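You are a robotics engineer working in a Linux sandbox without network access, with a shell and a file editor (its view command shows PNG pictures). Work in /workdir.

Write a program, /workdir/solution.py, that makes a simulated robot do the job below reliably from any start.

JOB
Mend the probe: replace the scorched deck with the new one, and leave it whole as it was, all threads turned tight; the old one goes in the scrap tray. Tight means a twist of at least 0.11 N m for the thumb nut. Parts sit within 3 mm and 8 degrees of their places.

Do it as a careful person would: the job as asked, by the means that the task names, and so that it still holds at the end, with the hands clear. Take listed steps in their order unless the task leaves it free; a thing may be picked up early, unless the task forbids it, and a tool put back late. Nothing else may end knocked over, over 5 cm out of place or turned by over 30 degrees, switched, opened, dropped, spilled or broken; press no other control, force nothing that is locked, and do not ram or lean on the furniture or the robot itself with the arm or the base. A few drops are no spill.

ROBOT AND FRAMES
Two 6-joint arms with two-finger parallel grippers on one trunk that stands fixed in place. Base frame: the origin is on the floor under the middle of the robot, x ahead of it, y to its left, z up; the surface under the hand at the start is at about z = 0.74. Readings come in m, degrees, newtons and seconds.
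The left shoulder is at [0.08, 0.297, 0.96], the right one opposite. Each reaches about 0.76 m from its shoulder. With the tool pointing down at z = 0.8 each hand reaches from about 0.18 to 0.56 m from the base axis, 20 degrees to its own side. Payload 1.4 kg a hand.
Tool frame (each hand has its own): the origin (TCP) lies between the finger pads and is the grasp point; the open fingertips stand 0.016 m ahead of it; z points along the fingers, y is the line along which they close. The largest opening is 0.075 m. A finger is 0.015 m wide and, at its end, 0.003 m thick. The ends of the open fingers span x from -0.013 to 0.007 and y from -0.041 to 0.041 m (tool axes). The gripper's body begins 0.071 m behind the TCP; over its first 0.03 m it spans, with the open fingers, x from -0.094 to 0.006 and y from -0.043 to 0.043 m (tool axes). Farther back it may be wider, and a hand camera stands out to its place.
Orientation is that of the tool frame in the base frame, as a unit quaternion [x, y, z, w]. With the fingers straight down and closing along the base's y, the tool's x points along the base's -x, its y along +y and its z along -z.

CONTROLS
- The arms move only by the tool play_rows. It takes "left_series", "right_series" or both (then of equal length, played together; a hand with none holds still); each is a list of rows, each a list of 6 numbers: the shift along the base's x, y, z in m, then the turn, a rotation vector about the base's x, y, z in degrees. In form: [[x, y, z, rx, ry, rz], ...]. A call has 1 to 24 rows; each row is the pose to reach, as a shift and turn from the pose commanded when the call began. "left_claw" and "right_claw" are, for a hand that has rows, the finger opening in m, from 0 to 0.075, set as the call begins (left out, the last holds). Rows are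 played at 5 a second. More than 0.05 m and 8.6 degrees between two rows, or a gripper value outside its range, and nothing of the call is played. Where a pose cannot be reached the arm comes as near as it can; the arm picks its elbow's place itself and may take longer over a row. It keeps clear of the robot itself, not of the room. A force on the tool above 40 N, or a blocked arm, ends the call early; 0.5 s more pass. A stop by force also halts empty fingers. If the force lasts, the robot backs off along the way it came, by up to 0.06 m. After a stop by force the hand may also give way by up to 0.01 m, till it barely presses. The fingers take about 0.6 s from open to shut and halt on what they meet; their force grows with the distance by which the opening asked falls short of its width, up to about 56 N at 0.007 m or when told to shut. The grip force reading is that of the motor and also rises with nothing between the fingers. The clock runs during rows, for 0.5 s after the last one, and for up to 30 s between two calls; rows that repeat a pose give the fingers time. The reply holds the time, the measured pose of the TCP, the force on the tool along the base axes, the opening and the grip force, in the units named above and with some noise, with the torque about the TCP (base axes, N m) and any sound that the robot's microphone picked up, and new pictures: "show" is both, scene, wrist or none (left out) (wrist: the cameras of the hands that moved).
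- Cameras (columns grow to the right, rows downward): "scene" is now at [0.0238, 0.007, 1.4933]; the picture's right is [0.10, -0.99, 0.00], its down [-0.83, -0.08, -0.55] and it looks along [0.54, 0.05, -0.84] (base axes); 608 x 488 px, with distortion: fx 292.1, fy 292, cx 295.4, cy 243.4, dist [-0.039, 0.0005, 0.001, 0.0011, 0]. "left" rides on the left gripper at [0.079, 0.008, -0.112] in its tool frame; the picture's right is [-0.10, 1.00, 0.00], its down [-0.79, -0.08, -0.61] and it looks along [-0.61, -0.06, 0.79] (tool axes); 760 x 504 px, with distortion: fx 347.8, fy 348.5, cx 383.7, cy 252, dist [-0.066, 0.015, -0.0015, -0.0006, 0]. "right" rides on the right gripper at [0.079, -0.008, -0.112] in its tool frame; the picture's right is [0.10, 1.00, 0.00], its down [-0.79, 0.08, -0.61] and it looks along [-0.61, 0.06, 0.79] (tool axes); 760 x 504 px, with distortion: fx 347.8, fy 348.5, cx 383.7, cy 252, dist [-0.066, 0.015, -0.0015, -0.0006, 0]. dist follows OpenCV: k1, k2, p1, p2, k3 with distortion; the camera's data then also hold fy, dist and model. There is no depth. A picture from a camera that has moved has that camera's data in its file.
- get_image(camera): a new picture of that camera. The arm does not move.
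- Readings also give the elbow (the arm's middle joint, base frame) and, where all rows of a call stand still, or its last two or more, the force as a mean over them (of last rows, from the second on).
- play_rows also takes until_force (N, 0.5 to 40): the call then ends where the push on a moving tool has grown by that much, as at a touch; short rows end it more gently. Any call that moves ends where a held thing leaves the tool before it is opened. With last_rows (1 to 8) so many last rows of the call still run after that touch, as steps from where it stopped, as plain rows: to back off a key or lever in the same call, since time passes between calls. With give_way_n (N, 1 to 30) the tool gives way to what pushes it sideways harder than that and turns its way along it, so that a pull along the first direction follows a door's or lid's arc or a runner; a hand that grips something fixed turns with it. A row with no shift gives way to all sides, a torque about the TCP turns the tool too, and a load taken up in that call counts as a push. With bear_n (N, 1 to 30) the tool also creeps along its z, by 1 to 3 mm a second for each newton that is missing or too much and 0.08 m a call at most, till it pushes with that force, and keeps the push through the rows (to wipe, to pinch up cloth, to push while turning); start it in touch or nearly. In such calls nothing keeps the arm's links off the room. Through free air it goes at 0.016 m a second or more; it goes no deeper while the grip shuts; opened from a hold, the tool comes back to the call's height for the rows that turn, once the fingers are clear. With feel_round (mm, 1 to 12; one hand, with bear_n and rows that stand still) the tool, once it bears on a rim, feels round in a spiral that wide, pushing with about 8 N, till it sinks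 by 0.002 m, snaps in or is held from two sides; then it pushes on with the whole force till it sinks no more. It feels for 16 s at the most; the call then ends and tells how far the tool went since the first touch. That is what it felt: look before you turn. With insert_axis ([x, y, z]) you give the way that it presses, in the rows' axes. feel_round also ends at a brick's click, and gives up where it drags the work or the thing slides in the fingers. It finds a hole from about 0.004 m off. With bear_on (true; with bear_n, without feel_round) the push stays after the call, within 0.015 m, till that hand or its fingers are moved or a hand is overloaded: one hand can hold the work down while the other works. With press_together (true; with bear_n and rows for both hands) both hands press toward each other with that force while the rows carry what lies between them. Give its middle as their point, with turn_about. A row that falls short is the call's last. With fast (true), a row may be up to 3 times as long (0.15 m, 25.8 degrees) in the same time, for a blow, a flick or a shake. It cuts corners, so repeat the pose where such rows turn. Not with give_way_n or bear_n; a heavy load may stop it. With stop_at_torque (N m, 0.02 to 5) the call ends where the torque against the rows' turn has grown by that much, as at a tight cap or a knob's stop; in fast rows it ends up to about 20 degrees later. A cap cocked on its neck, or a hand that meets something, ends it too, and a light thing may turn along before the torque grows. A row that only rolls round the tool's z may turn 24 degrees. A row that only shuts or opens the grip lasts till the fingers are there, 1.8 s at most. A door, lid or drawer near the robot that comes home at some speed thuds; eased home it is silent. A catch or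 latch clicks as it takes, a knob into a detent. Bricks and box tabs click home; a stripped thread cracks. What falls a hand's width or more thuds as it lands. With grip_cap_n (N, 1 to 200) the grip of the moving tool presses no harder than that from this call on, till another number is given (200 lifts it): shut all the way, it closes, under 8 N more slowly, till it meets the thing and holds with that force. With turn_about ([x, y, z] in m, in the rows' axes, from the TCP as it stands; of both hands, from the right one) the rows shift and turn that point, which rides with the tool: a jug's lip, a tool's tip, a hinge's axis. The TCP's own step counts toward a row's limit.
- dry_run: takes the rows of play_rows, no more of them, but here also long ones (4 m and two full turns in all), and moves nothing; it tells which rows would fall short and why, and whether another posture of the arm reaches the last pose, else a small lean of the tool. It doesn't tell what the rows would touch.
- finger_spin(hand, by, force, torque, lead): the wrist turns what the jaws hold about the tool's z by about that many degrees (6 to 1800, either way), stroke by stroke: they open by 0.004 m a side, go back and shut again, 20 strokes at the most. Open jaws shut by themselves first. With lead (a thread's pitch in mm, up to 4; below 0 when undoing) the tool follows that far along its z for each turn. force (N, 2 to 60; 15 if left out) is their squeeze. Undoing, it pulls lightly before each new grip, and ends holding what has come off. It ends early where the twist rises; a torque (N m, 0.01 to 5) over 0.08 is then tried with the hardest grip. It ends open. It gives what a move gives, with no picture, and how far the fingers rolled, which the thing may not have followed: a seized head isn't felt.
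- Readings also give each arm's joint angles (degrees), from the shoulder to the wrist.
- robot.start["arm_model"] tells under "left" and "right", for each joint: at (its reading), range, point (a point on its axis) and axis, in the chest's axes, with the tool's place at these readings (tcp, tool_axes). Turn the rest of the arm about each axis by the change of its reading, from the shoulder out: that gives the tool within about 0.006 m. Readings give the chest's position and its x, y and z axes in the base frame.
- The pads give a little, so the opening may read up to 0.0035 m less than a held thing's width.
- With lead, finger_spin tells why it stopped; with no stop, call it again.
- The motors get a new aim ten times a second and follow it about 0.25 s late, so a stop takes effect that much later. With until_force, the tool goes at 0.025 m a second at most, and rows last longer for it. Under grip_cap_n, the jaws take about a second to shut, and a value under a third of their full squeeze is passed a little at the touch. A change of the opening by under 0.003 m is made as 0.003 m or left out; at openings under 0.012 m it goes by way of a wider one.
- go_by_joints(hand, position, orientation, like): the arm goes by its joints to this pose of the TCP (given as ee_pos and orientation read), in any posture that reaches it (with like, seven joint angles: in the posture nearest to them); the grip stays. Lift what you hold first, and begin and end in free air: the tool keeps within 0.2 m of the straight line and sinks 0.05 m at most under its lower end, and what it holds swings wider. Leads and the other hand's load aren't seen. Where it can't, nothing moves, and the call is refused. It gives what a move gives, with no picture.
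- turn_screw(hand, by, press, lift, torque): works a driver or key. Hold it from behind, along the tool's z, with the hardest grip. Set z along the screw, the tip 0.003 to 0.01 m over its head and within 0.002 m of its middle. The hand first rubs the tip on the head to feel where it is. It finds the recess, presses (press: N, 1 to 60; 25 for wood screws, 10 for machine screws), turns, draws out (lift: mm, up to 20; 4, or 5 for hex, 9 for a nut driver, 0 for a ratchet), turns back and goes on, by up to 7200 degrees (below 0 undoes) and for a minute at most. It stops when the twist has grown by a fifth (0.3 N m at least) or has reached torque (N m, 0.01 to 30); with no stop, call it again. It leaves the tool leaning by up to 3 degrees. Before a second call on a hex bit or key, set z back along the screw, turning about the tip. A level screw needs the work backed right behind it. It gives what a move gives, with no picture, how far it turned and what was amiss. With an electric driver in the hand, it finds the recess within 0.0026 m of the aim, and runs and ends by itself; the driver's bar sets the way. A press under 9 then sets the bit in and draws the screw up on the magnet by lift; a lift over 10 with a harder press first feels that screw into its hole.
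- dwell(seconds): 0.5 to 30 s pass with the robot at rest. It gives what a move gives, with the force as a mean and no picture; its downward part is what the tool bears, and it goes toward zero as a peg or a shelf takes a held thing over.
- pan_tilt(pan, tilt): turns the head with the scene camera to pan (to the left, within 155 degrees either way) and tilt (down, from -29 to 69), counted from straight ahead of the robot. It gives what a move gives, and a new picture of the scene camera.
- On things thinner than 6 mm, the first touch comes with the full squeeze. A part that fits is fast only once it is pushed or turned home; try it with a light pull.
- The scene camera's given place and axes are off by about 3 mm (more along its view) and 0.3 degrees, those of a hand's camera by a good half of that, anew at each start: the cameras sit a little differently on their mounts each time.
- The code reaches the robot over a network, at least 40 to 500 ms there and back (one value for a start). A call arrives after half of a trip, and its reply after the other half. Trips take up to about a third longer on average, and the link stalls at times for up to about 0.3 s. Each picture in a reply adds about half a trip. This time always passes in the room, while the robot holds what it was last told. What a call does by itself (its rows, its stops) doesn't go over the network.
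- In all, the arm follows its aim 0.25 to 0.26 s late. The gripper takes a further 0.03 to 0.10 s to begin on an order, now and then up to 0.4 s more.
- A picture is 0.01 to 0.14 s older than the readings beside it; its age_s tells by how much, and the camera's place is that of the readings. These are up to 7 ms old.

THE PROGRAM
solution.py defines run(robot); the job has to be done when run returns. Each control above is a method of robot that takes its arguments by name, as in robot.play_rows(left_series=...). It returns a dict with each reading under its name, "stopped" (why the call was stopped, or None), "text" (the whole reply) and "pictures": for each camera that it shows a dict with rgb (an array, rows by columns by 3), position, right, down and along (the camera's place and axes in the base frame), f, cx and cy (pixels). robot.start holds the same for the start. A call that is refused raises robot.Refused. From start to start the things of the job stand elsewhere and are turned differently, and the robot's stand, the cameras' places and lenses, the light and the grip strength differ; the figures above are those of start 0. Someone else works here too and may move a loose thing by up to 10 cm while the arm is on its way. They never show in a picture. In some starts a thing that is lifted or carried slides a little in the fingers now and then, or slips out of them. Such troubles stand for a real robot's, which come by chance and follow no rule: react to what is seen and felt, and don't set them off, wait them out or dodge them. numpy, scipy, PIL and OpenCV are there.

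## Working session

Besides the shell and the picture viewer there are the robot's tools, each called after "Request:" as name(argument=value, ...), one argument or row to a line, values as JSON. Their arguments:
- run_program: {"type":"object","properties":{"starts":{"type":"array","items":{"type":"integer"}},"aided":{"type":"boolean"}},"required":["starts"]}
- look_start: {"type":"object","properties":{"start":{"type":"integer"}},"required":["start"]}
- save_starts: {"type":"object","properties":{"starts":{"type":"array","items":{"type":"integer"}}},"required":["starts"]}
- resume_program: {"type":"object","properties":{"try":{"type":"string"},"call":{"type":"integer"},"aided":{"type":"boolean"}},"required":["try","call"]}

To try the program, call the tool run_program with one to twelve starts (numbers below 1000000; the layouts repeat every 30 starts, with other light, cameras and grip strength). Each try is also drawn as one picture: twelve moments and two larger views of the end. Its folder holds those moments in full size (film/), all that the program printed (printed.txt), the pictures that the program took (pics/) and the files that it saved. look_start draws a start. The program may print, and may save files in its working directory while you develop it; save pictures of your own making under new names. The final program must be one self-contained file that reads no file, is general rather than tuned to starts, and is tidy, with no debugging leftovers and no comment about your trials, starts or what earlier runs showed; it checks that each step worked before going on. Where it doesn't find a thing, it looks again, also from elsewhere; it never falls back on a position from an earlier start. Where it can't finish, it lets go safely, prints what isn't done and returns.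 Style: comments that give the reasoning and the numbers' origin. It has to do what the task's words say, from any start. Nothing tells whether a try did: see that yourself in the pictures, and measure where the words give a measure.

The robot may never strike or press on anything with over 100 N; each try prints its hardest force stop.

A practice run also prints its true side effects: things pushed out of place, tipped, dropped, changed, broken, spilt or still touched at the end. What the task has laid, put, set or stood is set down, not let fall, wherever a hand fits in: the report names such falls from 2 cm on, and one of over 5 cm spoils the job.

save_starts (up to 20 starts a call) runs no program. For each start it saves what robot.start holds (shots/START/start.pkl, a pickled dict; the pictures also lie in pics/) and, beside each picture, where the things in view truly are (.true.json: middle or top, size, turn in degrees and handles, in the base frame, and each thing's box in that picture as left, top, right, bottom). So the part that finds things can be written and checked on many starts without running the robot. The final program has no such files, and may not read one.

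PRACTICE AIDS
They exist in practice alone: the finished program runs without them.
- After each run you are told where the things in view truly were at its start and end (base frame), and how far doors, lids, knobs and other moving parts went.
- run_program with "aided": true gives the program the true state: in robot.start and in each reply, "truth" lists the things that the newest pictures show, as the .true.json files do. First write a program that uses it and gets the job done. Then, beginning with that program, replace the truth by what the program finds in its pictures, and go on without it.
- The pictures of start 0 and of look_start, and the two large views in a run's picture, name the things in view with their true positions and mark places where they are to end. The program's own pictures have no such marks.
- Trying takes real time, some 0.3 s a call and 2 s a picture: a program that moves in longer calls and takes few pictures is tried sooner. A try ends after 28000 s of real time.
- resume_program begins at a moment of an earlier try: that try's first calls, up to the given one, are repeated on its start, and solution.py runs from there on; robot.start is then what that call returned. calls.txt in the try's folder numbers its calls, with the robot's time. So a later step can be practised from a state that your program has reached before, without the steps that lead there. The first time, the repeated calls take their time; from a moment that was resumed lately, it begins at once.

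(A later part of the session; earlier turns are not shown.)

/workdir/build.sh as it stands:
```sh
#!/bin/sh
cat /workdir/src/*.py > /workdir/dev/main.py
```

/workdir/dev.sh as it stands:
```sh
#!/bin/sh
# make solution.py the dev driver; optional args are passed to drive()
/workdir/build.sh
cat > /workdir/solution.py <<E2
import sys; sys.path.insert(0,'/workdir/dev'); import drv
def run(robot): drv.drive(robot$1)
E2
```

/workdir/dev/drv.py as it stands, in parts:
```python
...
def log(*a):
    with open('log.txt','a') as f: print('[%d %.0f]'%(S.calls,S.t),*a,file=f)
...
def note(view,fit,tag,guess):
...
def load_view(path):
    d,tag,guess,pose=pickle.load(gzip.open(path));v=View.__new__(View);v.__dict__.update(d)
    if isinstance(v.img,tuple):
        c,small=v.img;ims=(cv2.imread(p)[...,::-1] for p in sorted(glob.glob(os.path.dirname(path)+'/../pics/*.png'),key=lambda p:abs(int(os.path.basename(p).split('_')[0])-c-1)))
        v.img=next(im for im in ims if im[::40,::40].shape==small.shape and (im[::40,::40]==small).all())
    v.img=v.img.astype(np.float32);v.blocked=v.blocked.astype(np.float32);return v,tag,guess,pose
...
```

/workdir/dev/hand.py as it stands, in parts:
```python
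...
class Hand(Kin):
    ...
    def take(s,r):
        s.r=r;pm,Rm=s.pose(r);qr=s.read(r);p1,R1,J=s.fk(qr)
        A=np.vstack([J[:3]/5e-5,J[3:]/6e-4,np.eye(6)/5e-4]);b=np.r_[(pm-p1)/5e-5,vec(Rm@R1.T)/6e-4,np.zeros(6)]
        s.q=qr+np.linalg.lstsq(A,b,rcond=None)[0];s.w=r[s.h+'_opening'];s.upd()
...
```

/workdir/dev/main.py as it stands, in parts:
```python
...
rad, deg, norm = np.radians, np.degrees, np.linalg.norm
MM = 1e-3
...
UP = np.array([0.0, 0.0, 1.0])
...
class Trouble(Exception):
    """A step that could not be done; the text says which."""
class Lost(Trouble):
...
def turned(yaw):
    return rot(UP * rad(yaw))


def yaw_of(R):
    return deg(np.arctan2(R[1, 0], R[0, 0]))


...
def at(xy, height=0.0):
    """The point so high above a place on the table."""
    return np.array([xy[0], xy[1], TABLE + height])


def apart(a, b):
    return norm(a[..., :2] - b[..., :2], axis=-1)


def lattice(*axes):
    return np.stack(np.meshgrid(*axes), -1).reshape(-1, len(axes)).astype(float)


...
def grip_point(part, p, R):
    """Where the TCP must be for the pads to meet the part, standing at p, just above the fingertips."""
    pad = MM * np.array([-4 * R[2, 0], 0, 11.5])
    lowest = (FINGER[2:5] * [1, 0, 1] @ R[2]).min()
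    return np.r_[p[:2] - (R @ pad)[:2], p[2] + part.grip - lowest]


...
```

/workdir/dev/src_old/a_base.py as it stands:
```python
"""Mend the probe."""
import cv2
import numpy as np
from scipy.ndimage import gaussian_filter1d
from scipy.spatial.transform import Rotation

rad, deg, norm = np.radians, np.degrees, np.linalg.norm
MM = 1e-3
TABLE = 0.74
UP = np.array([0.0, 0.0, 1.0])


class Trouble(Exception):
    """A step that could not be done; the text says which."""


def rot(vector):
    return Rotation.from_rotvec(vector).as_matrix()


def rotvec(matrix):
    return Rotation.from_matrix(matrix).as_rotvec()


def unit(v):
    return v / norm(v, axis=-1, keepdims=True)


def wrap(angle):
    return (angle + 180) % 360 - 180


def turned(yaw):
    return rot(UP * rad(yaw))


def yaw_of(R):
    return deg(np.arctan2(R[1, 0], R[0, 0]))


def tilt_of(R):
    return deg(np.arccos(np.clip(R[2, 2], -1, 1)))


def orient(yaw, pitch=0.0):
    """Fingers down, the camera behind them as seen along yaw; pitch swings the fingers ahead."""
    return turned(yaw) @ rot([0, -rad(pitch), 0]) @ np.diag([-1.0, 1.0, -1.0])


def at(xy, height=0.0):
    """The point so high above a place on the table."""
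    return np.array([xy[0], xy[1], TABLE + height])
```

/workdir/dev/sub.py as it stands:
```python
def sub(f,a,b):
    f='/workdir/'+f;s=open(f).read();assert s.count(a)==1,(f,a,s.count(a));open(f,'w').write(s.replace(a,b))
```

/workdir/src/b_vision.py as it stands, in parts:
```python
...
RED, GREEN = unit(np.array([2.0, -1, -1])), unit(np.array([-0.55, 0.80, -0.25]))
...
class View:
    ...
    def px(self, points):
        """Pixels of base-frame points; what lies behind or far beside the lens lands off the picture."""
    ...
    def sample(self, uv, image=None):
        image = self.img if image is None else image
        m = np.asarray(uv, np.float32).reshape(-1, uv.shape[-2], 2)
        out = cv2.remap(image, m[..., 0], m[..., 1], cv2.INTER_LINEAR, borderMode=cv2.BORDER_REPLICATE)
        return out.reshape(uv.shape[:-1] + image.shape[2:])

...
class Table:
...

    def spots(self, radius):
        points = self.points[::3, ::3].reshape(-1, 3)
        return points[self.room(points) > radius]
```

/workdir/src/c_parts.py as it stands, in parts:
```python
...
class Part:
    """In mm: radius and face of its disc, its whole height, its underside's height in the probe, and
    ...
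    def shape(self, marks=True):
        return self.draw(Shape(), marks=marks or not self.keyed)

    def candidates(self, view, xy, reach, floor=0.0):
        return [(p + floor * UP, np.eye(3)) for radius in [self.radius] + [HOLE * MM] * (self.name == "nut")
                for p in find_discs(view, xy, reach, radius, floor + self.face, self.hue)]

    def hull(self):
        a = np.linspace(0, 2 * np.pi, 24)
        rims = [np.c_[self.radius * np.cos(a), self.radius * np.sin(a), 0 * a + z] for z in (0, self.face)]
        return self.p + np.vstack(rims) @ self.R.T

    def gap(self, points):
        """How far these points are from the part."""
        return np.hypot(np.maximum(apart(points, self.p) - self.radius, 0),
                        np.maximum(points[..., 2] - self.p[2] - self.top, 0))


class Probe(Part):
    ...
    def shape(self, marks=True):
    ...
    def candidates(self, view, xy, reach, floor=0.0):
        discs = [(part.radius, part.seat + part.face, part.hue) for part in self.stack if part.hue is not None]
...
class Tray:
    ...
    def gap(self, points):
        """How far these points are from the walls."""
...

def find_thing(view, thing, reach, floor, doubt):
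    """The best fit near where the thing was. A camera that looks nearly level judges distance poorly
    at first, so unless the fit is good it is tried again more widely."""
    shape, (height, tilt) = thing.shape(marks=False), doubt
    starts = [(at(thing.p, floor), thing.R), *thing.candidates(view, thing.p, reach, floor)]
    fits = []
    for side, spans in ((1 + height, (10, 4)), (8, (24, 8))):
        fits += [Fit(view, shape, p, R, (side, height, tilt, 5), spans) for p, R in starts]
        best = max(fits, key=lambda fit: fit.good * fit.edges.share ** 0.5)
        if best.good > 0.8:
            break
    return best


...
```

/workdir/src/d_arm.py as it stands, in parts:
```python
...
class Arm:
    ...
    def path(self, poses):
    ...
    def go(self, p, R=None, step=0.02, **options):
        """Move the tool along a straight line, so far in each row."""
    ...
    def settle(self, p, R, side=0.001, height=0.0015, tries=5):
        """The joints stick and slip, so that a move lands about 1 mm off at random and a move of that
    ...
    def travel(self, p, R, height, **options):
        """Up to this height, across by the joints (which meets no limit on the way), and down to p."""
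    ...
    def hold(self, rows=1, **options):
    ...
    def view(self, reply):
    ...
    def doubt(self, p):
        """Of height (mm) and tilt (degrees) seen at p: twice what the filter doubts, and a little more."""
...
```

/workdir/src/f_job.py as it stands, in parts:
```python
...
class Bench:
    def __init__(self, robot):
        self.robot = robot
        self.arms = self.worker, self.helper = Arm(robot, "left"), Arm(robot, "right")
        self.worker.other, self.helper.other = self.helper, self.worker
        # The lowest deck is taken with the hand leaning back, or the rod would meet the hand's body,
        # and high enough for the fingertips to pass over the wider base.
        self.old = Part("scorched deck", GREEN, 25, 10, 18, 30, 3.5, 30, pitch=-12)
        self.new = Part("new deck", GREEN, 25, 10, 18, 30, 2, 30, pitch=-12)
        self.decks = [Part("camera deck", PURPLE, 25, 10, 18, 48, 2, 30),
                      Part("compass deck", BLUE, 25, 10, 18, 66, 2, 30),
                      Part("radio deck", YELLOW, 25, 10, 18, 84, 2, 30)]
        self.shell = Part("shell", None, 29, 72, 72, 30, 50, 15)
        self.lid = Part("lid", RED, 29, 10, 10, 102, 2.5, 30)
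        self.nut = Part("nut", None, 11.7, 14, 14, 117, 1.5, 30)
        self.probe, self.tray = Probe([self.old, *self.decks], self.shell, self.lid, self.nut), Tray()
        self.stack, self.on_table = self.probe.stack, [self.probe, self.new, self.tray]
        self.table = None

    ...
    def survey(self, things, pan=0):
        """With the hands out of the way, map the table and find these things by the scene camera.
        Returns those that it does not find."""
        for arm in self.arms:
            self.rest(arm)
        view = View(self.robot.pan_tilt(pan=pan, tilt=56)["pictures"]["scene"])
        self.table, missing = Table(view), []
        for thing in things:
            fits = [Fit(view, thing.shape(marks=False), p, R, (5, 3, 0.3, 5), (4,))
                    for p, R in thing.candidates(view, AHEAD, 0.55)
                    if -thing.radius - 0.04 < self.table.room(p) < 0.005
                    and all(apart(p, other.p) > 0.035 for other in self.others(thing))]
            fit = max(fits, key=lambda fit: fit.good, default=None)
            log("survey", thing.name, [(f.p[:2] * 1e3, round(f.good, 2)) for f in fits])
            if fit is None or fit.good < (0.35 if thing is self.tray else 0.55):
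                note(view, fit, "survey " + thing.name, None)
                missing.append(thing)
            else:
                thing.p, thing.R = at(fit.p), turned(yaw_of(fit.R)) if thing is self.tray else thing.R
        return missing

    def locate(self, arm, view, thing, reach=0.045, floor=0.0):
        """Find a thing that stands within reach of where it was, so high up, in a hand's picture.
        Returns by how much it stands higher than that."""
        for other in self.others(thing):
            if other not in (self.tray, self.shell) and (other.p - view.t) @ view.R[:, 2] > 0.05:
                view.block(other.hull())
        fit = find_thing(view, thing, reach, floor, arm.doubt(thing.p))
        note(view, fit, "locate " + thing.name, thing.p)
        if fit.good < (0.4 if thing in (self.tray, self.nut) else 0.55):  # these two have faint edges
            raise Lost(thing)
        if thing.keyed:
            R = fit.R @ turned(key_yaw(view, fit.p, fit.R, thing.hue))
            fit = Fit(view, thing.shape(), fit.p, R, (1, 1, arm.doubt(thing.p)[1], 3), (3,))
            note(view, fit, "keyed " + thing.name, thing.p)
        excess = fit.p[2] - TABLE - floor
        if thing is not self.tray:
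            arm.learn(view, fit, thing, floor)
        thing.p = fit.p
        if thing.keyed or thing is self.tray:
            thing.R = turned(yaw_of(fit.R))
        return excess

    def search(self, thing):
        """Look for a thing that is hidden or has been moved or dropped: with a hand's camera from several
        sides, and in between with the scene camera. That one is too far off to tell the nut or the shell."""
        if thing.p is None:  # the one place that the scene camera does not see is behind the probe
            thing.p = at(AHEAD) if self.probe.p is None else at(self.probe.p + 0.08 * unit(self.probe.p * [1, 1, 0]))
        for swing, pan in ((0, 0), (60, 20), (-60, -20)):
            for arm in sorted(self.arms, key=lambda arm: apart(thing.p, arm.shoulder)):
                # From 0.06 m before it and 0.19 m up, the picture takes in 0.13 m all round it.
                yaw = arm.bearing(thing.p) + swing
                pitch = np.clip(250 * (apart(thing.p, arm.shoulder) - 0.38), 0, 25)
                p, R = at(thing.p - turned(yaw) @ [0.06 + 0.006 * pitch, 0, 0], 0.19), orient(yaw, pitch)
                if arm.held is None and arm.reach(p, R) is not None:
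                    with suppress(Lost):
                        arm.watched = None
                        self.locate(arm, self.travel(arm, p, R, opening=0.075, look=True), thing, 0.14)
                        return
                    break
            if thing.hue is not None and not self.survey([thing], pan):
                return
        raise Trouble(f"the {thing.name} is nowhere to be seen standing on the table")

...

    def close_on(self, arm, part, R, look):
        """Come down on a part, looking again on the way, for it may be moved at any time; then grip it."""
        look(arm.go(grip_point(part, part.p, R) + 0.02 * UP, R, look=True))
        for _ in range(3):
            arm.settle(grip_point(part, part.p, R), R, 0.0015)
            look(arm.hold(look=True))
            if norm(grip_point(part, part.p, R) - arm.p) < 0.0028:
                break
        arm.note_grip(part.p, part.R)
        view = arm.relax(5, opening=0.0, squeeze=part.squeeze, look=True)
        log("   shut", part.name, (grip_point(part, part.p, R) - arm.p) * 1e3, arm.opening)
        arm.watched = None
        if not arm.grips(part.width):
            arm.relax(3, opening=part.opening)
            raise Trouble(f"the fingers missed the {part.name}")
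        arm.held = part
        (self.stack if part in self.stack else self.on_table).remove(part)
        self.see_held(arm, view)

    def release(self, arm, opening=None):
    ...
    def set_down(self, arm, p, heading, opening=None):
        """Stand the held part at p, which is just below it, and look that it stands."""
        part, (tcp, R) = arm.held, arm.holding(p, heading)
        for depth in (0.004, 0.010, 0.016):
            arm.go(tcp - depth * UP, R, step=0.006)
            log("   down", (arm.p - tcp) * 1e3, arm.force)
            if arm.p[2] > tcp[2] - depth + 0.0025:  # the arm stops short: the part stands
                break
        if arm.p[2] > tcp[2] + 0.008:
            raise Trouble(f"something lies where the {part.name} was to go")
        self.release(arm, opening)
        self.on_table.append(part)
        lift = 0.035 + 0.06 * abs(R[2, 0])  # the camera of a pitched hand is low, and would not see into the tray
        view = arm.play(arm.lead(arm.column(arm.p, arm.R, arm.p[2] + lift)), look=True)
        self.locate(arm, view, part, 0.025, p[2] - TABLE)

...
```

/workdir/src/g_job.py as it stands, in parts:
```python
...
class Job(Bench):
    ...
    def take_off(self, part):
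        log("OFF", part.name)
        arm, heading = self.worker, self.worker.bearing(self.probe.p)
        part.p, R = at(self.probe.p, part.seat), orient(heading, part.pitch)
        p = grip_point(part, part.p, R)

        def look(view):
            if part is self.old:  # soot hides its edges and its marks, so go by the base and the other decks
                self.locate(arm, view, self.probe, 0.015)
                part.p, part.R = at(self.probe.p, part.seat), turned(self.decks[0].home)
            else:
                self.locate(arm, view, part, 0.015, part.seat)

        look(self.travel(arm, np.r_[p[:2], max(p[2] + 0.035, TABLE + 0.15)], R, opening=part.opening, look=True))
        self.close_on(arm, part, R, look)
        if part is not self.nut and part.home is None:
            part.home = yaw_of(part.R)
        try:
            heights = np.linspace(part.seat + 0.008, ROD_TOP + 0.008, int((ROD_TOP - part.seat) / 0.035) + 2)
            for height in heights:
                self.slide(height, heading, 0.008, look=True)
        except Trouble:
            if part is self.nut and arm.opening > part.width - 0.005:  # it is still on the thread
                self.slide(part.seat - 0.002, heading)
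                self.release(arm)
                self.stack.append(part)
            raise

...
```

```bash
cd /workdir && PYTHONPATH=dev python3 - <<'EOF'
from sub import sub
f,g,c,d,b='src/f_job.py','src/g_job.py','src/c_parts.py','src/d_arm.py','src/b_vision.py'
sub(f,'''        # The lowest deck is taken with the hand leaning back, or the rod would meet the hand's body,
        # and high enough for the fingertips to pass over the wider base.
        self.old = Part("scorched deck", GREEN, 25, 10, 18, 30, 3.5, 30, pitch=-12)''','''        # The lowest deck is taken with the hand leaning back, or the rod would meet the hand's body.
        self.old = Part("scorched deck", GREEN, 25, 10, 18, 30, 2, 30, pitch=-12)''')
sub(f,'''    def close_on(self, arm, part, R, look):
        """Come down on a part, looking again on the way, for it may be moved at any time; then grip it."""
        look(arm.go(grip_point(part, part.p, R) + 0.02 * UP, R, look=True))
        for _ in range(3):
            arm.settle(grip_point(part, part.p, R), R, 0.0015)
            look(arm.hold(look=True))
            if norm(grip_point(part, part.p, R) - arm.p) < 0.0028:
                break
''','''    def close_on(self, arm, part, R, look, higher=0.0):
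        """Come down on a part, looking again on the way, for it may be moved at any time; then grip it."""
        def target():
            return grip_point(part, part.p + higher * UP, R)

        look(arm.go(target() + 0.02 * UP, R, look=True))
        for _ in range(3):
            arm.settle(target(), R, 0.0015)
            look(arm.hold(look=True))
            if norm((target() - arm.p) / [0.0028, 0.0028, 0.0018]) < 1:
                break
''')
sub(g,'''        self.close_on(arm, part, R, look)
        if part is not self.nut and part.home is None:
            part.home = yaw_of(part.R)
''','''        # Under these two lies something at least as wide, which the fingertips must not catch.
        self.close_on(arm, part, R, look, 0.002 * (part in (self.lid, self.old)))
        if part is self.lid and arm.p[2] < grip_point(part, part.p, R)[2]:
            self.release(arm)
            self.stack.append(part)
            raise Trouble("the fingers may have caught the shell too")
        if part is not self.nut and part.home is None:
            part.home = yaw_of(part.R)
''')
# nut merit
sub(c,'''    def hull(self):
        a = np.linspace(0, 2 * np.pi, 24)''','''    def merit(self, view, fit):
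        """How sure a fit is. Where the nut's rim hardly shows, its hole is plainly darker than its face."""
        if self.name != "nut":
            return fit.good
        spokes = np.array([turned(yaw)[0] for yaw in range(0, 360, 30)])
        hole, face = (np.median(view.sample(view.px(fit.p + (r * spokes + self.face * UP) @ fit.R.T)))
                      for r in (1 * MM, 7 * MM))
        return fit.good + 0.25 - 0.4 * min(hole / face, 1)

    def hull(self):
        a = np.linspace(0, 2 * np.pi, 24)''')
sub(c,'''    def hull(self):
        return self.p + lattice([-1, 1]''','''    def merit(self, view, fit):
        return fit.good + 0.15  # its thin walls and its label leave much of its outline unmet

    def hull(self):
        return self.p + lattice([-1, 1]''')
sub(c,'''def find_thing(view, thing, reach, floor, doubt):
    """The best fit near where the thing was. A camera that looks nearly level judges distance poorly
    at first, so unless the fit is good it is tried again more widely."""
    shape, (height, tilt) = thing.shape(marks=False), doubt
    starts = [(at(thing.p, floor), thing.R), *thing.candidates(view, thing.p, reach, floor)]
''','''def find_thing(view, thing, reach, floor, doubt, free):
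    """The best fit near where the thing was, at a place that is free. A camera that looks nearly level judges
    distance poorly at first, so unless the fit is good it is tried again more widely."""
    shape, (height, tilt) = thing.shape(marks=False), doubt
    starts = [(at(thing.p, floor), thing.R), *((p, R) for p, R in thing.candidates(view, thing.p, reach, floor) if free(p))]
''')
sub(c,'''        best = max(fits, key=lambda fit: fit.good * fit.edges.share ** 0.5)
''','''        best = max(fits, key=lambda fit: thing.merit(view, fit) * fit.edges.share ** 0.5)
''')
sub(f,'''        fit = find_thing(view, thing, reach, floor, arm.doubt(thing.p))
        note(view, fit, "locate " + thing.name, thing.p)
        if fit.good < (0.4 if thing in (self.tray, self.nut) else 0.55):  # these two have faint edges
            raise Lost(thing)''','''        fit = find_thing(view, thing, reach, floor, arm.doubt(thing.p),
                         lambda p: thing is not self.nut or self.tray.gap(p) > 0.005)  # its label has round letters
        note(view, fit, "locate " + thing.name, thing.p)
        if thing.merit(view, fit) < 0.55:
            raise Lost(thing)''')
sub(f,'''            if fit is None or fit.good < (0.35 if thing is self.tray else 0.55):
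''','''            if fit is None or thing.merit(view, fit) < (0.5 if thing is self.tray else 0.55):
''')
sub(f,'''                    with suppress(Lost):
                        arm.watched = None
                        self.locate(arm, self.travel(arm, p, R, opening=0.075, look=True), thing, 0.14)
                        return
                    break
''','''                    view, arm.watched = self.travel(arm, p, R, opening=0.075, look=True), None
                    for reach in (0.04, 0.14):
                        with suppress(Lost):
                            self.locate(arm, view, thing, reach)
                            return
                    break
''')
sub(f,'''        if arm.p[2] > tcp[2] + 0.008:
''','''        if arm.p[2] > tcp[2] + 0.008:
            self.table.take(p, part.radius + 0.01)
''')
sub(b,'''    def spots(self, radius):
        points = self.points[::3''','''    def take(self, p, radius):
        self.map = np.minimum(self.map, apart(self.points, p) - radius)

    def spots(self, radius):
        points = self.points[::3''')
EOF
./dev.sh; cat > dev/t15.py <<'EOF'
import sys,re;sys.path.insert(0,'/workdir/dev')
from drv import *
nut=Part("nut", None, 11.7, 14, 14, 117, 1.5, 30)
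v,tag,guess,pose=load_view('/workdir/runs/027_start4/v/048.pkl');nut.p=guess
for reach in (.04,.14):
    f=find_thing(v,nut,reach,0,(3,1),lambda p:True);print(f.p,f.good,nut.merit(v,f))
for d in sorted(glob.glob('/workdir/runs/02[6-7]_start*')):
    out=[]
    for l in open(d+'/log.txt'):
        m=re.search(r'#(\d+) locate nut',l)
        if m:
            v,tag,guess,pose=load_view(d+'/v/%03d.pkl'%int(m.group(1)))
            class F: p,R=pose;good=v.meta['good']
            out.append('%.2f'%nut.merit(v,F))
    print(d[14:],*out)
EOF
python3 dev/t15.py
```

```text
[0.3  0.07 0.74] 0.5703125 0.6995082274079323
[0.3  0.07 0.74] 0.5703125 0.6995082274079323
026_start0 1.05 1.11 1.07 0.93 0.86 0.94 0.81 1.08
026_start16 1.03 1.09 1.04 0.92 1.03 0.87 0.72 1.07
026_start19 1.04 1.02 1.06 0.97 0.95 1.00 1.00 1.06
026_start3 0.96 1.01 0.97 0.75 0.64 0.84 0.66 0.93 0.67 0.84 0.66 0.83 0.67 0.88 0.74 0.88 0.84 1.00
027_start1 1.04 1.09 1.07 0.67
027_start16 1.04 1.05 0.91 0.93 1.06 0.85 0.75 1.07
027_start4 0.93 0.94 1.00 0.50
027_start6 1.00 1.07 0.97 1.02 1.02 1.00 1.00 0.93 0.99 0.93 1.09
```

```bash
cd /workdir && ls && wc -l src/*.py && cat dev.sh && cat solution.py | head -30 && ls runs | tail -10
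```

```text
build.sh
dev
dev.sh
mont.py
pics
runs
shots
solution.py
src
start0
tab.py
   88 src/a_base.py
  272 src/b_vision.py
  178 src/c_parts.py
  312 src/d_arm.py
   37 src/e_plan.py
  241 src/f_job.py
  519 src/g_job.py
 1647 total
#!/bin/sh
# make solution.py the dev driver; optional args are passed to drive()
/workdir/build.sh
cat > /workdir/solution.py <<E2
import sys; sys.path.insert(0,'/workdir/dev'); import drv
def run(robot): drv.drive(robot$1)
E2
import sys; sys.path.insert(0,'/workdir/dev'); import drv
def run(robot): drv.drive(robot)
025_start19
025_start5
026_start0
026_start16
026_start19
026_start3
027_start1
027_start16
027_start4
027_start6
```

```bash
cd /workdir && cat src/a_base.py src/b_vision.py
```

```text
"""Mend the probe."""
from contextlib import suppress

import cv2
import numpy as np
from scipy.ndimage import gaussian_filter1d
from scipy.spatial.transform import Rotation

rad, deg, norm = np.radians, np.degrees, np.linalg.norm
MM = 1e-3
TABLE = 0.74
UP = np.array([0.0, 0.0, 1.0])
AHEAD = np.array([0.48, 0.0])  # the middle of what both hands reach


class Trouble(Exception):
    """A step that could not be done; the text says which."""


class Lost(Trouble):
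    def __init__(self, thing):
        super().__init__(f"the {thing.name} is not where it was")
        self.thing = thing


def rot(vector):
    return Rotation.from_rotvec(vector).as_matrix()


def rotvec(matrix):
    return Rotation.from_matrix(matrix).as_rotvec()


def unit(v):
    return v / norm(v, axis=-1, keepdims=True)


def wrap(angle):
    return (angle + 180) % 360 - 180


def turned(yaw):
    return rot(UP * rad(yaw))


def yaw_of(R):
    return deg(np.arctan2(R[1, 0], R[0, 0]))


def heading_of(R):
    """The yaw of a hand, by the line along which its fingers close."""
    return deg(np.arctan2(-R[0, 1], R[1, 1]))


def tilt_of(R):
    return deg(np.arccos(np.clip(R[2, 2], -1, 1)))


def orient(yaw, pitch=0.0):
    """Fingers down, the camera behind them as seen along yaw; pitch swings the fingers ahead."""
    return turned(yaw) @ rot([0, -rad(pitch), 0]) @ np.diag([-1.0, 1.0, -1.0])


def at(xy, height=0.0):
    """The point so high above a place on the table."""
    return np.array([xy[0], xy[1], TABLE + height])


def apart(a, b):
    return norm(a[..., :2] - b[..., :2], axis=-1)


def lattice(*axes):
    return np.stack(np.meshgrid(*axes), -1).reshape(-1, len(axes)).astype(float)


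def cheapest(options, surcharge):
    """The best of (cost, *choice), or None. The surcharge is slow to work out, so it is asked only
    of choices that can still win; it is infinite for those that are ruled out."""
    best, least = None, np.inf
    for cost, *choice in sorted(options, key=lambda option: option[0]):
        if cost >= least - 0.1:
            break
        total = cost + surcharge(*choice)
        if total < least:
            best, least = (total, *choice), total
    return best


# ---------------------------------------------------------------------------------------------
# Pictures and the fitting of outlines
# ---------------------------------------------------------------------------------------------

# Directions in RGB: how the inside of an outline differs from what lies outside it.
ANY = np.zeros(3)
DARK, LIGHT = -unit(np.ones(3)), unit(np.ones(3))
RED, GREEN = unit(np.array([2.0, -1, -1])), unit(np.array([-0.55, 0.80, -0.25]))
BLUE, PURPLE = unit(np.array([-0.65, -0.10, 0.75])), unit(np.array([-0.14, -0.63, 0.77]))
YELLOW = unit(np.array([0.54, 0.26, -0.80]))


class View:
    """A picture with its lens and its place (t, R) in the base frame."""

    def __init__(self, picture):
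        self.img = picture["rgb"].astype(np.float32)
        self.K = np.array([[picture["f"], 0, picture["cx"]],
                           [0, picture.get("fy", picture["f"]), picture["cy"]], [0, 0, 1.0]])
        self.dist = np.array(picture.get("dist", np.zeros(5)), float)
        u, _, vt = np.linalg.svd(np.c_[picture["right"], picture["down"], picture["along"]])
        self.R, self.t = u @ vt, np.array(picture["position"], float)
        self.blocked = np.zeros(self.img.shape[:2], np.float32)

    def px(self, points):
        """Pixels of base-frame points; what lies behind or far beside the lens lands off the picture."""
        c = (points - self.t) @ self.R
        x, y = (np.clip(c[..., k] / np.maximum(c[..., 2], 1e-4), -1.6, 1.6) for k in (0, 1))
        k1, k2, p1, p2, k3 = self.dist
        r = x * x + y * y
        g = 1 + r * (k1 + r * (k2 + r * k3))
        u = x * g + 2 * p1 * x * y + p2 * (r + 2 * x * x)
        v = y * g + p1 * (r + 2 * y * y) + 2 * p2 * x * y
        return np.stack([u * self.K[0, 0] + self.K[0, 2], v * self.K[1, 1] + self.K[1, 2]], -1)

    def sample(self, uv, image=None):
        image = self.img if image is None else image
        m = np.asarray(uv, np.float32).reshape(-1, uv.shape[-2], 2)
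        out = cv2.remap(image, m[..., 0], m[..., 1], cv2.INTER_LINEAR, borderMode=cv2.BORDER_REPLICATE)
        return out.reshape(uv.shape[:-1] + image.shape[2:])

    def sees(self, uv):
        size = np.array(self.img.shape[1::-1])
        return (uv > 3).all(-1) & (uv < size - 4).all(-1) & (self.sample(uv, self.blocked) < 0.01)

    def block(self, points, margin=3):
        """Leave out of all fits what the hull of these points covers."""
        hull = cv2.convexHull(np.round(self.px(points)).astype(np.int32))
        cv2.fillPoly(self.blocked, [hull], 1)
        cv2.polylines(self.blocked, [hull], True, 1, 2 * margin)

    def from_above(self, xy, reach, height, cell):
        """The picture redrawn on a level plane: its points, their colours, and which are in sight."""
        steps = np.arange(-reach, reach + cell / 2, cell)
        points = at(xy, height) + np.stack(np.broadcast_arrays(steps[:, None], steps, 0.0), -1)
        uv = self.px(points)
        return points, self.sample(uv), self.sees(uv)

    def likeness(self, colours, hue):
        """0..1 for how clearly colours have this hue. Most of a picture is grey: that sets the white."""
        c = colours / unit(np.median(self.img[::4, ::4].reshape(-1, 3), axis=0))
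        c = (c - c.mean(-1, keepdims=True)) / (c.mean(-1, keepdims=True) + 10)
        along = c @ hue
        return np.clip((along - 1.8 * norm(c - along[..., None] * hue, axis=-1) - 0.05) / 0.15, 0, 1)


class Shape:
    """Edges of a thing, and upright cylinders that hide edges, in its own frame; given in mm."""

    def __init__(self):
        self.solids, self.rings, self.flanks, self.lines, self.blocks = [], [], [], [], []

    def solid(self, r, z0, z1, x=0, y=0):
        self.solids.append(np.array([x, y, r, z0, z1]) * MM)
        return self

    def ring(self, r, z, inside=ANY, x=0, y=0):
        self.rings.append((*np.array([x, y, r, z]) * MM, inside))
        return self

    def flank(self, r, z0, z1, inside=ANY, x=0, y=0):
        self.flanks.append((*np.array([x, y, r, z0, z1]) * MM, inside))
        return self

    def line(self, a, b, inside=ANY):
        self.lines.append((np.array(a) * MM, np.array(b) * MM, inside))
        return self

    def box(self, x0, x1, y0, y1, z, inside=ANY):
        corners = [(x0, y0, z), (x1, y0, z), (x1, y1, z), (x0, y1, z)]
        for k in range(4):
            self.line(corners[k - 1], corners[k], inside)
        return self

    def block(self, x, y, z, inside):
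        """The silhouette of a block that reaches so far from the origin."""
        self.blocks.append((np.array([(-x, -y), (x, -y), (x, y), (-x, y)]) * MM, z * MM, inside))
        return self

    def outline(self, eye, gap):
        """Points on the edges that an eye sees, about gap apart, their tangents and inside colours."""
        pieces = []
        for x, y, r, z, inside in self.rings:
            a = np.linspace(0, 2 * np.pi, max(12, int(2 * np.pi * r / gap)), endpoint=False)
            pieces.append((np.c_[x + r * np.cos(a), y + r * np.sin(a), 0 * a + z],
                           np.c_[-np.sin(a), np.cos(a), 0 * a] * np.sign(eye[2] - z), inside))
        lines = list(self.lines)
        for x, y, r, z0, z1, inside in self.flanks:
            dx, dy = eye[:2] - [x, y]
            if np.hypot(dx, dy) > 1.2 * r:
                for side in (1, -1):
                    a = np.arctan2(dy, dx) + side * np.arccos(r / np.hypot(dx, dy))
                    ends = [np.array([x + r * np.cos(a), y + r * np.sin(a), z]) for z in (z0, z1)]
                    lines.append((*ends[::side], inside))
        for corners, z, inside in self.blocks:  # the foot of the sides that face the eye, the top of the others
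            sides = [(a, b, z * ((eye[:2] - a) @ (a + b) < 0)) for a, b in zip(corners, np.roll(corners, -1, 0))]
            loop = np.array([(*corner, level) for a, b, level in sides for corner in (a, b)])
            lines += [(a, b, inside) for a, b in zip(loop, np.roll(loop, -1, 0)) if (a != b).any()]
        for a, b, inside in lines:
            n = max(2, int(norm(np.cross(b - a, unit(eye - a))) / gap))
            pieces.append((a + (np.arange(n)[:, None] + 0.5) / n * (b - a), np.tile(unit(b - a), (n, 1)), inside))
        points, tangents = (np.vstack([piece[k] for piece in pieces]) for k in (0, 1))
        inside = np.vstack([np.tile(piece[2], (len(piece[0]), 1)) for piece in pieces])
        ray, seen = eye - points, np.ones(len(points), bool)
        for x, y, r, z0, z1 in self.solids:  # shrunk by 0.2 mm, so that none hides its own edges
            o = points[:, :2] - [x, y]
            a, b = (ray[:, :2] ** 2).sum(1) + 1e-12, (o * ray[:, :2]).sum(1)
            root = np.sqrt(np.maximum(b * b - a * ((o * o).sum(1) - (r - 2e-4) ** 2), 0))
            levels = np.sort((np.array([[z0 + 2e-4], [z1 - 2e-4]]) - points[:, 2]) / ray[:, 2], axis=0)
            enter = np.maximum(np.maximum((-b - root) / a, levels[0]), 0)
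            seen &= enter >= np.minimum((-b + root) / a, levels[1])
        return points[seen], tangents[seen], inside[seen]


class Edges:
    """Edge strength along the normals of a drawn outline, and how the outline moves with its pose."""

    def __init__(self, view, shape, p, R, span):
        points, tangents, inside = shape.outline((view.t - p) @ R, 2.5 * norm(view.t - p) / view.K[0, 0])
        arms = points @ R.T
        uv = view.px(p + arms)
        keep = view.sees(uv)
        self.count, self.share = int(keep.sum()), keep.mean()
        if self.count < 12:
            return
        arms, uv, inside = arms[keep], uv[keep], inside[keep]
        along = unit(view.px(p + arms + 1e-4 * tangents[keep] @ R.T) - uv)
        normal = np.c_[-along[:, 1], along[:, 0]]
        shift = np.stack([((view.px(p + arms + 1e-5 * e) - uv) * normal).sum(1) / 1e-5 for e in np.eye(3)], 1)
        self.J = np.c_[shift, np.cross(arms, shift)]
        self.uv, self.normal = uv, normal
        steps = np.arange(-span - 2, span + 2.01, 0.5)
        profile = sum(view.sample(uv[:, None] + normal[:, None] * steps[:, None] + along[:, None] * k)
                      for k in (-1, 0, 1)) / 3
        slope = 2 * gaussian_filter1d(profile, 1.6, axis=1, order=1)[:, 4:-4]
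        signed = np.maximum(-(slope * inside[:, None]).sum(2), 0)
        self.steps = steps[4:-4]
        self.strength = e = np.where(inside.any(1)[:, None], signed, norm(slope, axis=2))
        self.crest = np.pad((e[:, 1:-1] >= e[:, :-2]) & (e[:, 1:-1] > e[:, 2:]), ((0, 0), (1, 1)))

    def refine(self, x, prior, weight, widths):
        """Robust least squares to the nearest crests; widths (px) narrow from round to round."""
        e, rows = self.strength, np.arange(self.count)
        for width in widths:
            near = np.exp(-0.5 * ((self.steps - (self.J @ x)[:, None]) / (1.2 * width)) ** 2)
            k = np.clip((np.sqrt(e) * near * self.crest).argmax(1), 1, len(self.steps) - 2)
            a, b, c = e[rows, k - 1], e[rows, k], e[rows, k + 1]
            offset = self.steps[k] + 0.5 * np.clip(0.5 * (a - c) / np.minimum(a - 2 * b + c, -1e-6), -1, 1)
            b = b * self.crest[rows, k]
            w = b * b / (b * b + 16) / (1 + ((offset - self.J @ x) / width) ** 2) ** 2
            self.information = self.J.T @ (self.J * w[:, None])
            x = np.linalg.solve(self.information + weight, self.J.T @ (w * offset) + weight @ prior)
        # Grain gives slopes of up to about 2.5 grey levels a pixel.
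        self.met = (np.abs(offset - self.J @ x) < 0.8) & (b > 2.5)
        return x

    def consensus(self, prior, weight):
        """The pose that most edges agree on, from many random sets of six crests."""
        e = self.strength
        chance = (e * e / (e * e + 36) * self.crest).ravel() ** 2 + 1e-9
        drawn = np.random.default_rng(0).choice(e.size, (1500, 6), p=chance / chance.sum())
        point, step = np.divmod(drawn, len(self.steps))
        Jt = self.J[point].transpose(0, 2, 1)
        poses = np.linalg.solve(Jt @ self.J[point] + weight,
                                Jt @ self.steps[step][..., None] + (weight @ prior)[:, None])[..., 0]

        def score(xs):
            k = np.round((xs @ self.J.T - self.steps[0]) * 2).astype(int)
            hit = e[np.arange(self.count), np.clip(k, 0, len(self.steps) - 1)] * (k >= 0) * (k < len(self.steps))
            return (hit * hit / (hit * hit + 25)).sum(1) - ((xs - prior) @ weight * (xs - prior)).sum(1)

        best = np.vstack([poses[np.argsort(-score(poses))[:12]], np.zeros(6)])
        best = np.array([self.refine(x, prior, weight, (2, 1.2, 0.8)) for x in best])
        return best[score(best).argmax()]


class Fit:
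    """The pose of a shape in a view. doubt: of the first guess, sideways and in height (mm), in tilt
    and in yaw (degrees). good: the share of the outline in sight that meets an edge."""

    def __init__(self, view, shape, p, R, doubt, spans=(10, 4)):
        side, height, tilt, yaw = doubt
        weight = np.diag(np.r_[np.array([side, side, height]) * MM, rad([tilt, tilt, yaw])] ** -2.0)
        self.p, self.R, self.good = p, R, 0.0
        for span in (*spans, 0, 0):
            self.edges = edges = Edges(view, shape, self.p, self.R, max(span, 3))
            if edges.count < 12 or edges.share < 0.2:
                return
            prior = np.r_[p - self.p, rotvec(R @ self.R.T)]
            x = edges.consensus(prior, weight) if span else edges.refine(np.zeros(6), prior, weight, (1, 0.7, 0.5))
            self.p, self.R = self.p + x[:3], rot(x[3:]) @ self.R
        self.good = edges.met.mean()


def find_discs(view, xy, reach, radius, height, hue):
    """Places within reach of xy where a level disc of this radius and hue may be: the best few."""
    cell = max(0.001, 0.7 * norm(view.t - at(xy, height)) / view.K[0, 0])
    points, colours, seen = view.from_above(xy, reach + 1.5 * radius, height, cell)
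    n = int(1.4 * radius / cell)
    dx, dy = np.mgrid[-n:n + 1, -n:n + 1] * cell
    r = np.hypot(dx, dy)

    def mean(image, kernel, factor=1.0):
        kernel = (kernel * factor / kernel.sum()).astype(np.float32)
        return cv2.filter2D((image * seen).astype(np.float32), -1, kernel, borderType=cv2.BORDER_CONSTANT)

    # Doubled angles make an edge count whichever of its sides is the brighter.
    gx, gy = np.gradient(cv2.GaussianBlur(colours, (0, 0), 1.0), axis=(0, 1))
    energy = (gx * gx + gy * gy).sum(2) + 6
    rim, angle = np.exp(-0.5 * ((r - radius) / cell) ** 2), 2 * np.arctan2(dy, dx)
    score = (mean((gx * gx - gy * gy).sum(2) / energy, rim, np.cos(angle))
             + mean(2 * (gx * gy).sum(2) / energy, rim, np.sin(angle)))
    if hue is not None:
        like = view.likeness(colours, hue)
        inside = mean(like, r < radius)
        score = (score + inside - mean(like, (r > 1.2 * radius) & (r < 1.4 * radius))) * (inside > 0.2)
    score = score * (apart(points, xy) < reach)
    peak = (score == cv2.dilate(score, np.ones((n, n), np.uint8))) & (score > 0.15)
    return [at(p) for p in points[peak][np.argsort(-score[peak])[:int(2 + 15 * reach)]]]


class Table:
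    """Where the scene camera sees bare table: smooth, and of the tint that most of it has."""
    CELL = 0.005

    def __init__(self, view):
        self.points, colours, seen = view.from_above(AHEAD, 0.7, 0.0, self.CELL)
        colours = cv2.GaussianBlur(colours, (0, 0), 0.8)
        grey = colours.mean(-1) + 1
        tint = colours / grey[..., None]
        middle = (np.abs(self.points[..., :2] - AHEAD) < [0.13, 0.3]).all(-1)
        # Shadows dim the table by up to 40 %, but softly: under 4 % from cell to cell.
        bare = (seen & (norm(tint - np.median(tint[middle], axis=0), axis=-1) < 0.09)
                & (grey > 0.5 * np.median(grey[middle])) & (norm(np.gradient(np.log(grey)), axis=0) < 0.045))
        labels = cv2.connectedComponents(bare.astype(np.uint8), connectivity=4)[1]
        bare = (labels == np.bincount(labels[middle & bare], minlength=1).argmax()).astype(np.uint8)
        self.map = self.CELL * (cv2.distanceTransform(bare, cv2.DIST_L2, 5)
                                - cv2.distanceTransform(1 - bare, cv2.DIST_L2, 5))

    def room(self, p):
        """How far the table is bare around a place; below zero, how far it is to bare table."""
        cells = np.round((p[..., :2] - self.points[0, 0, :2]) / self.CELL).astype(int).clip(0, len(self.map) - 1)
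        return self.map[cells[..., 0], cells[..., 1]]

    def take(self, p, radius):
        self.map = np.minimum(self.map, apart(self.points, p) - radius)

    def spots(self, radius):
        points = self.points[::3, ::3].reshape(-1, 3)
        return points[self.room(points) > radius]
```

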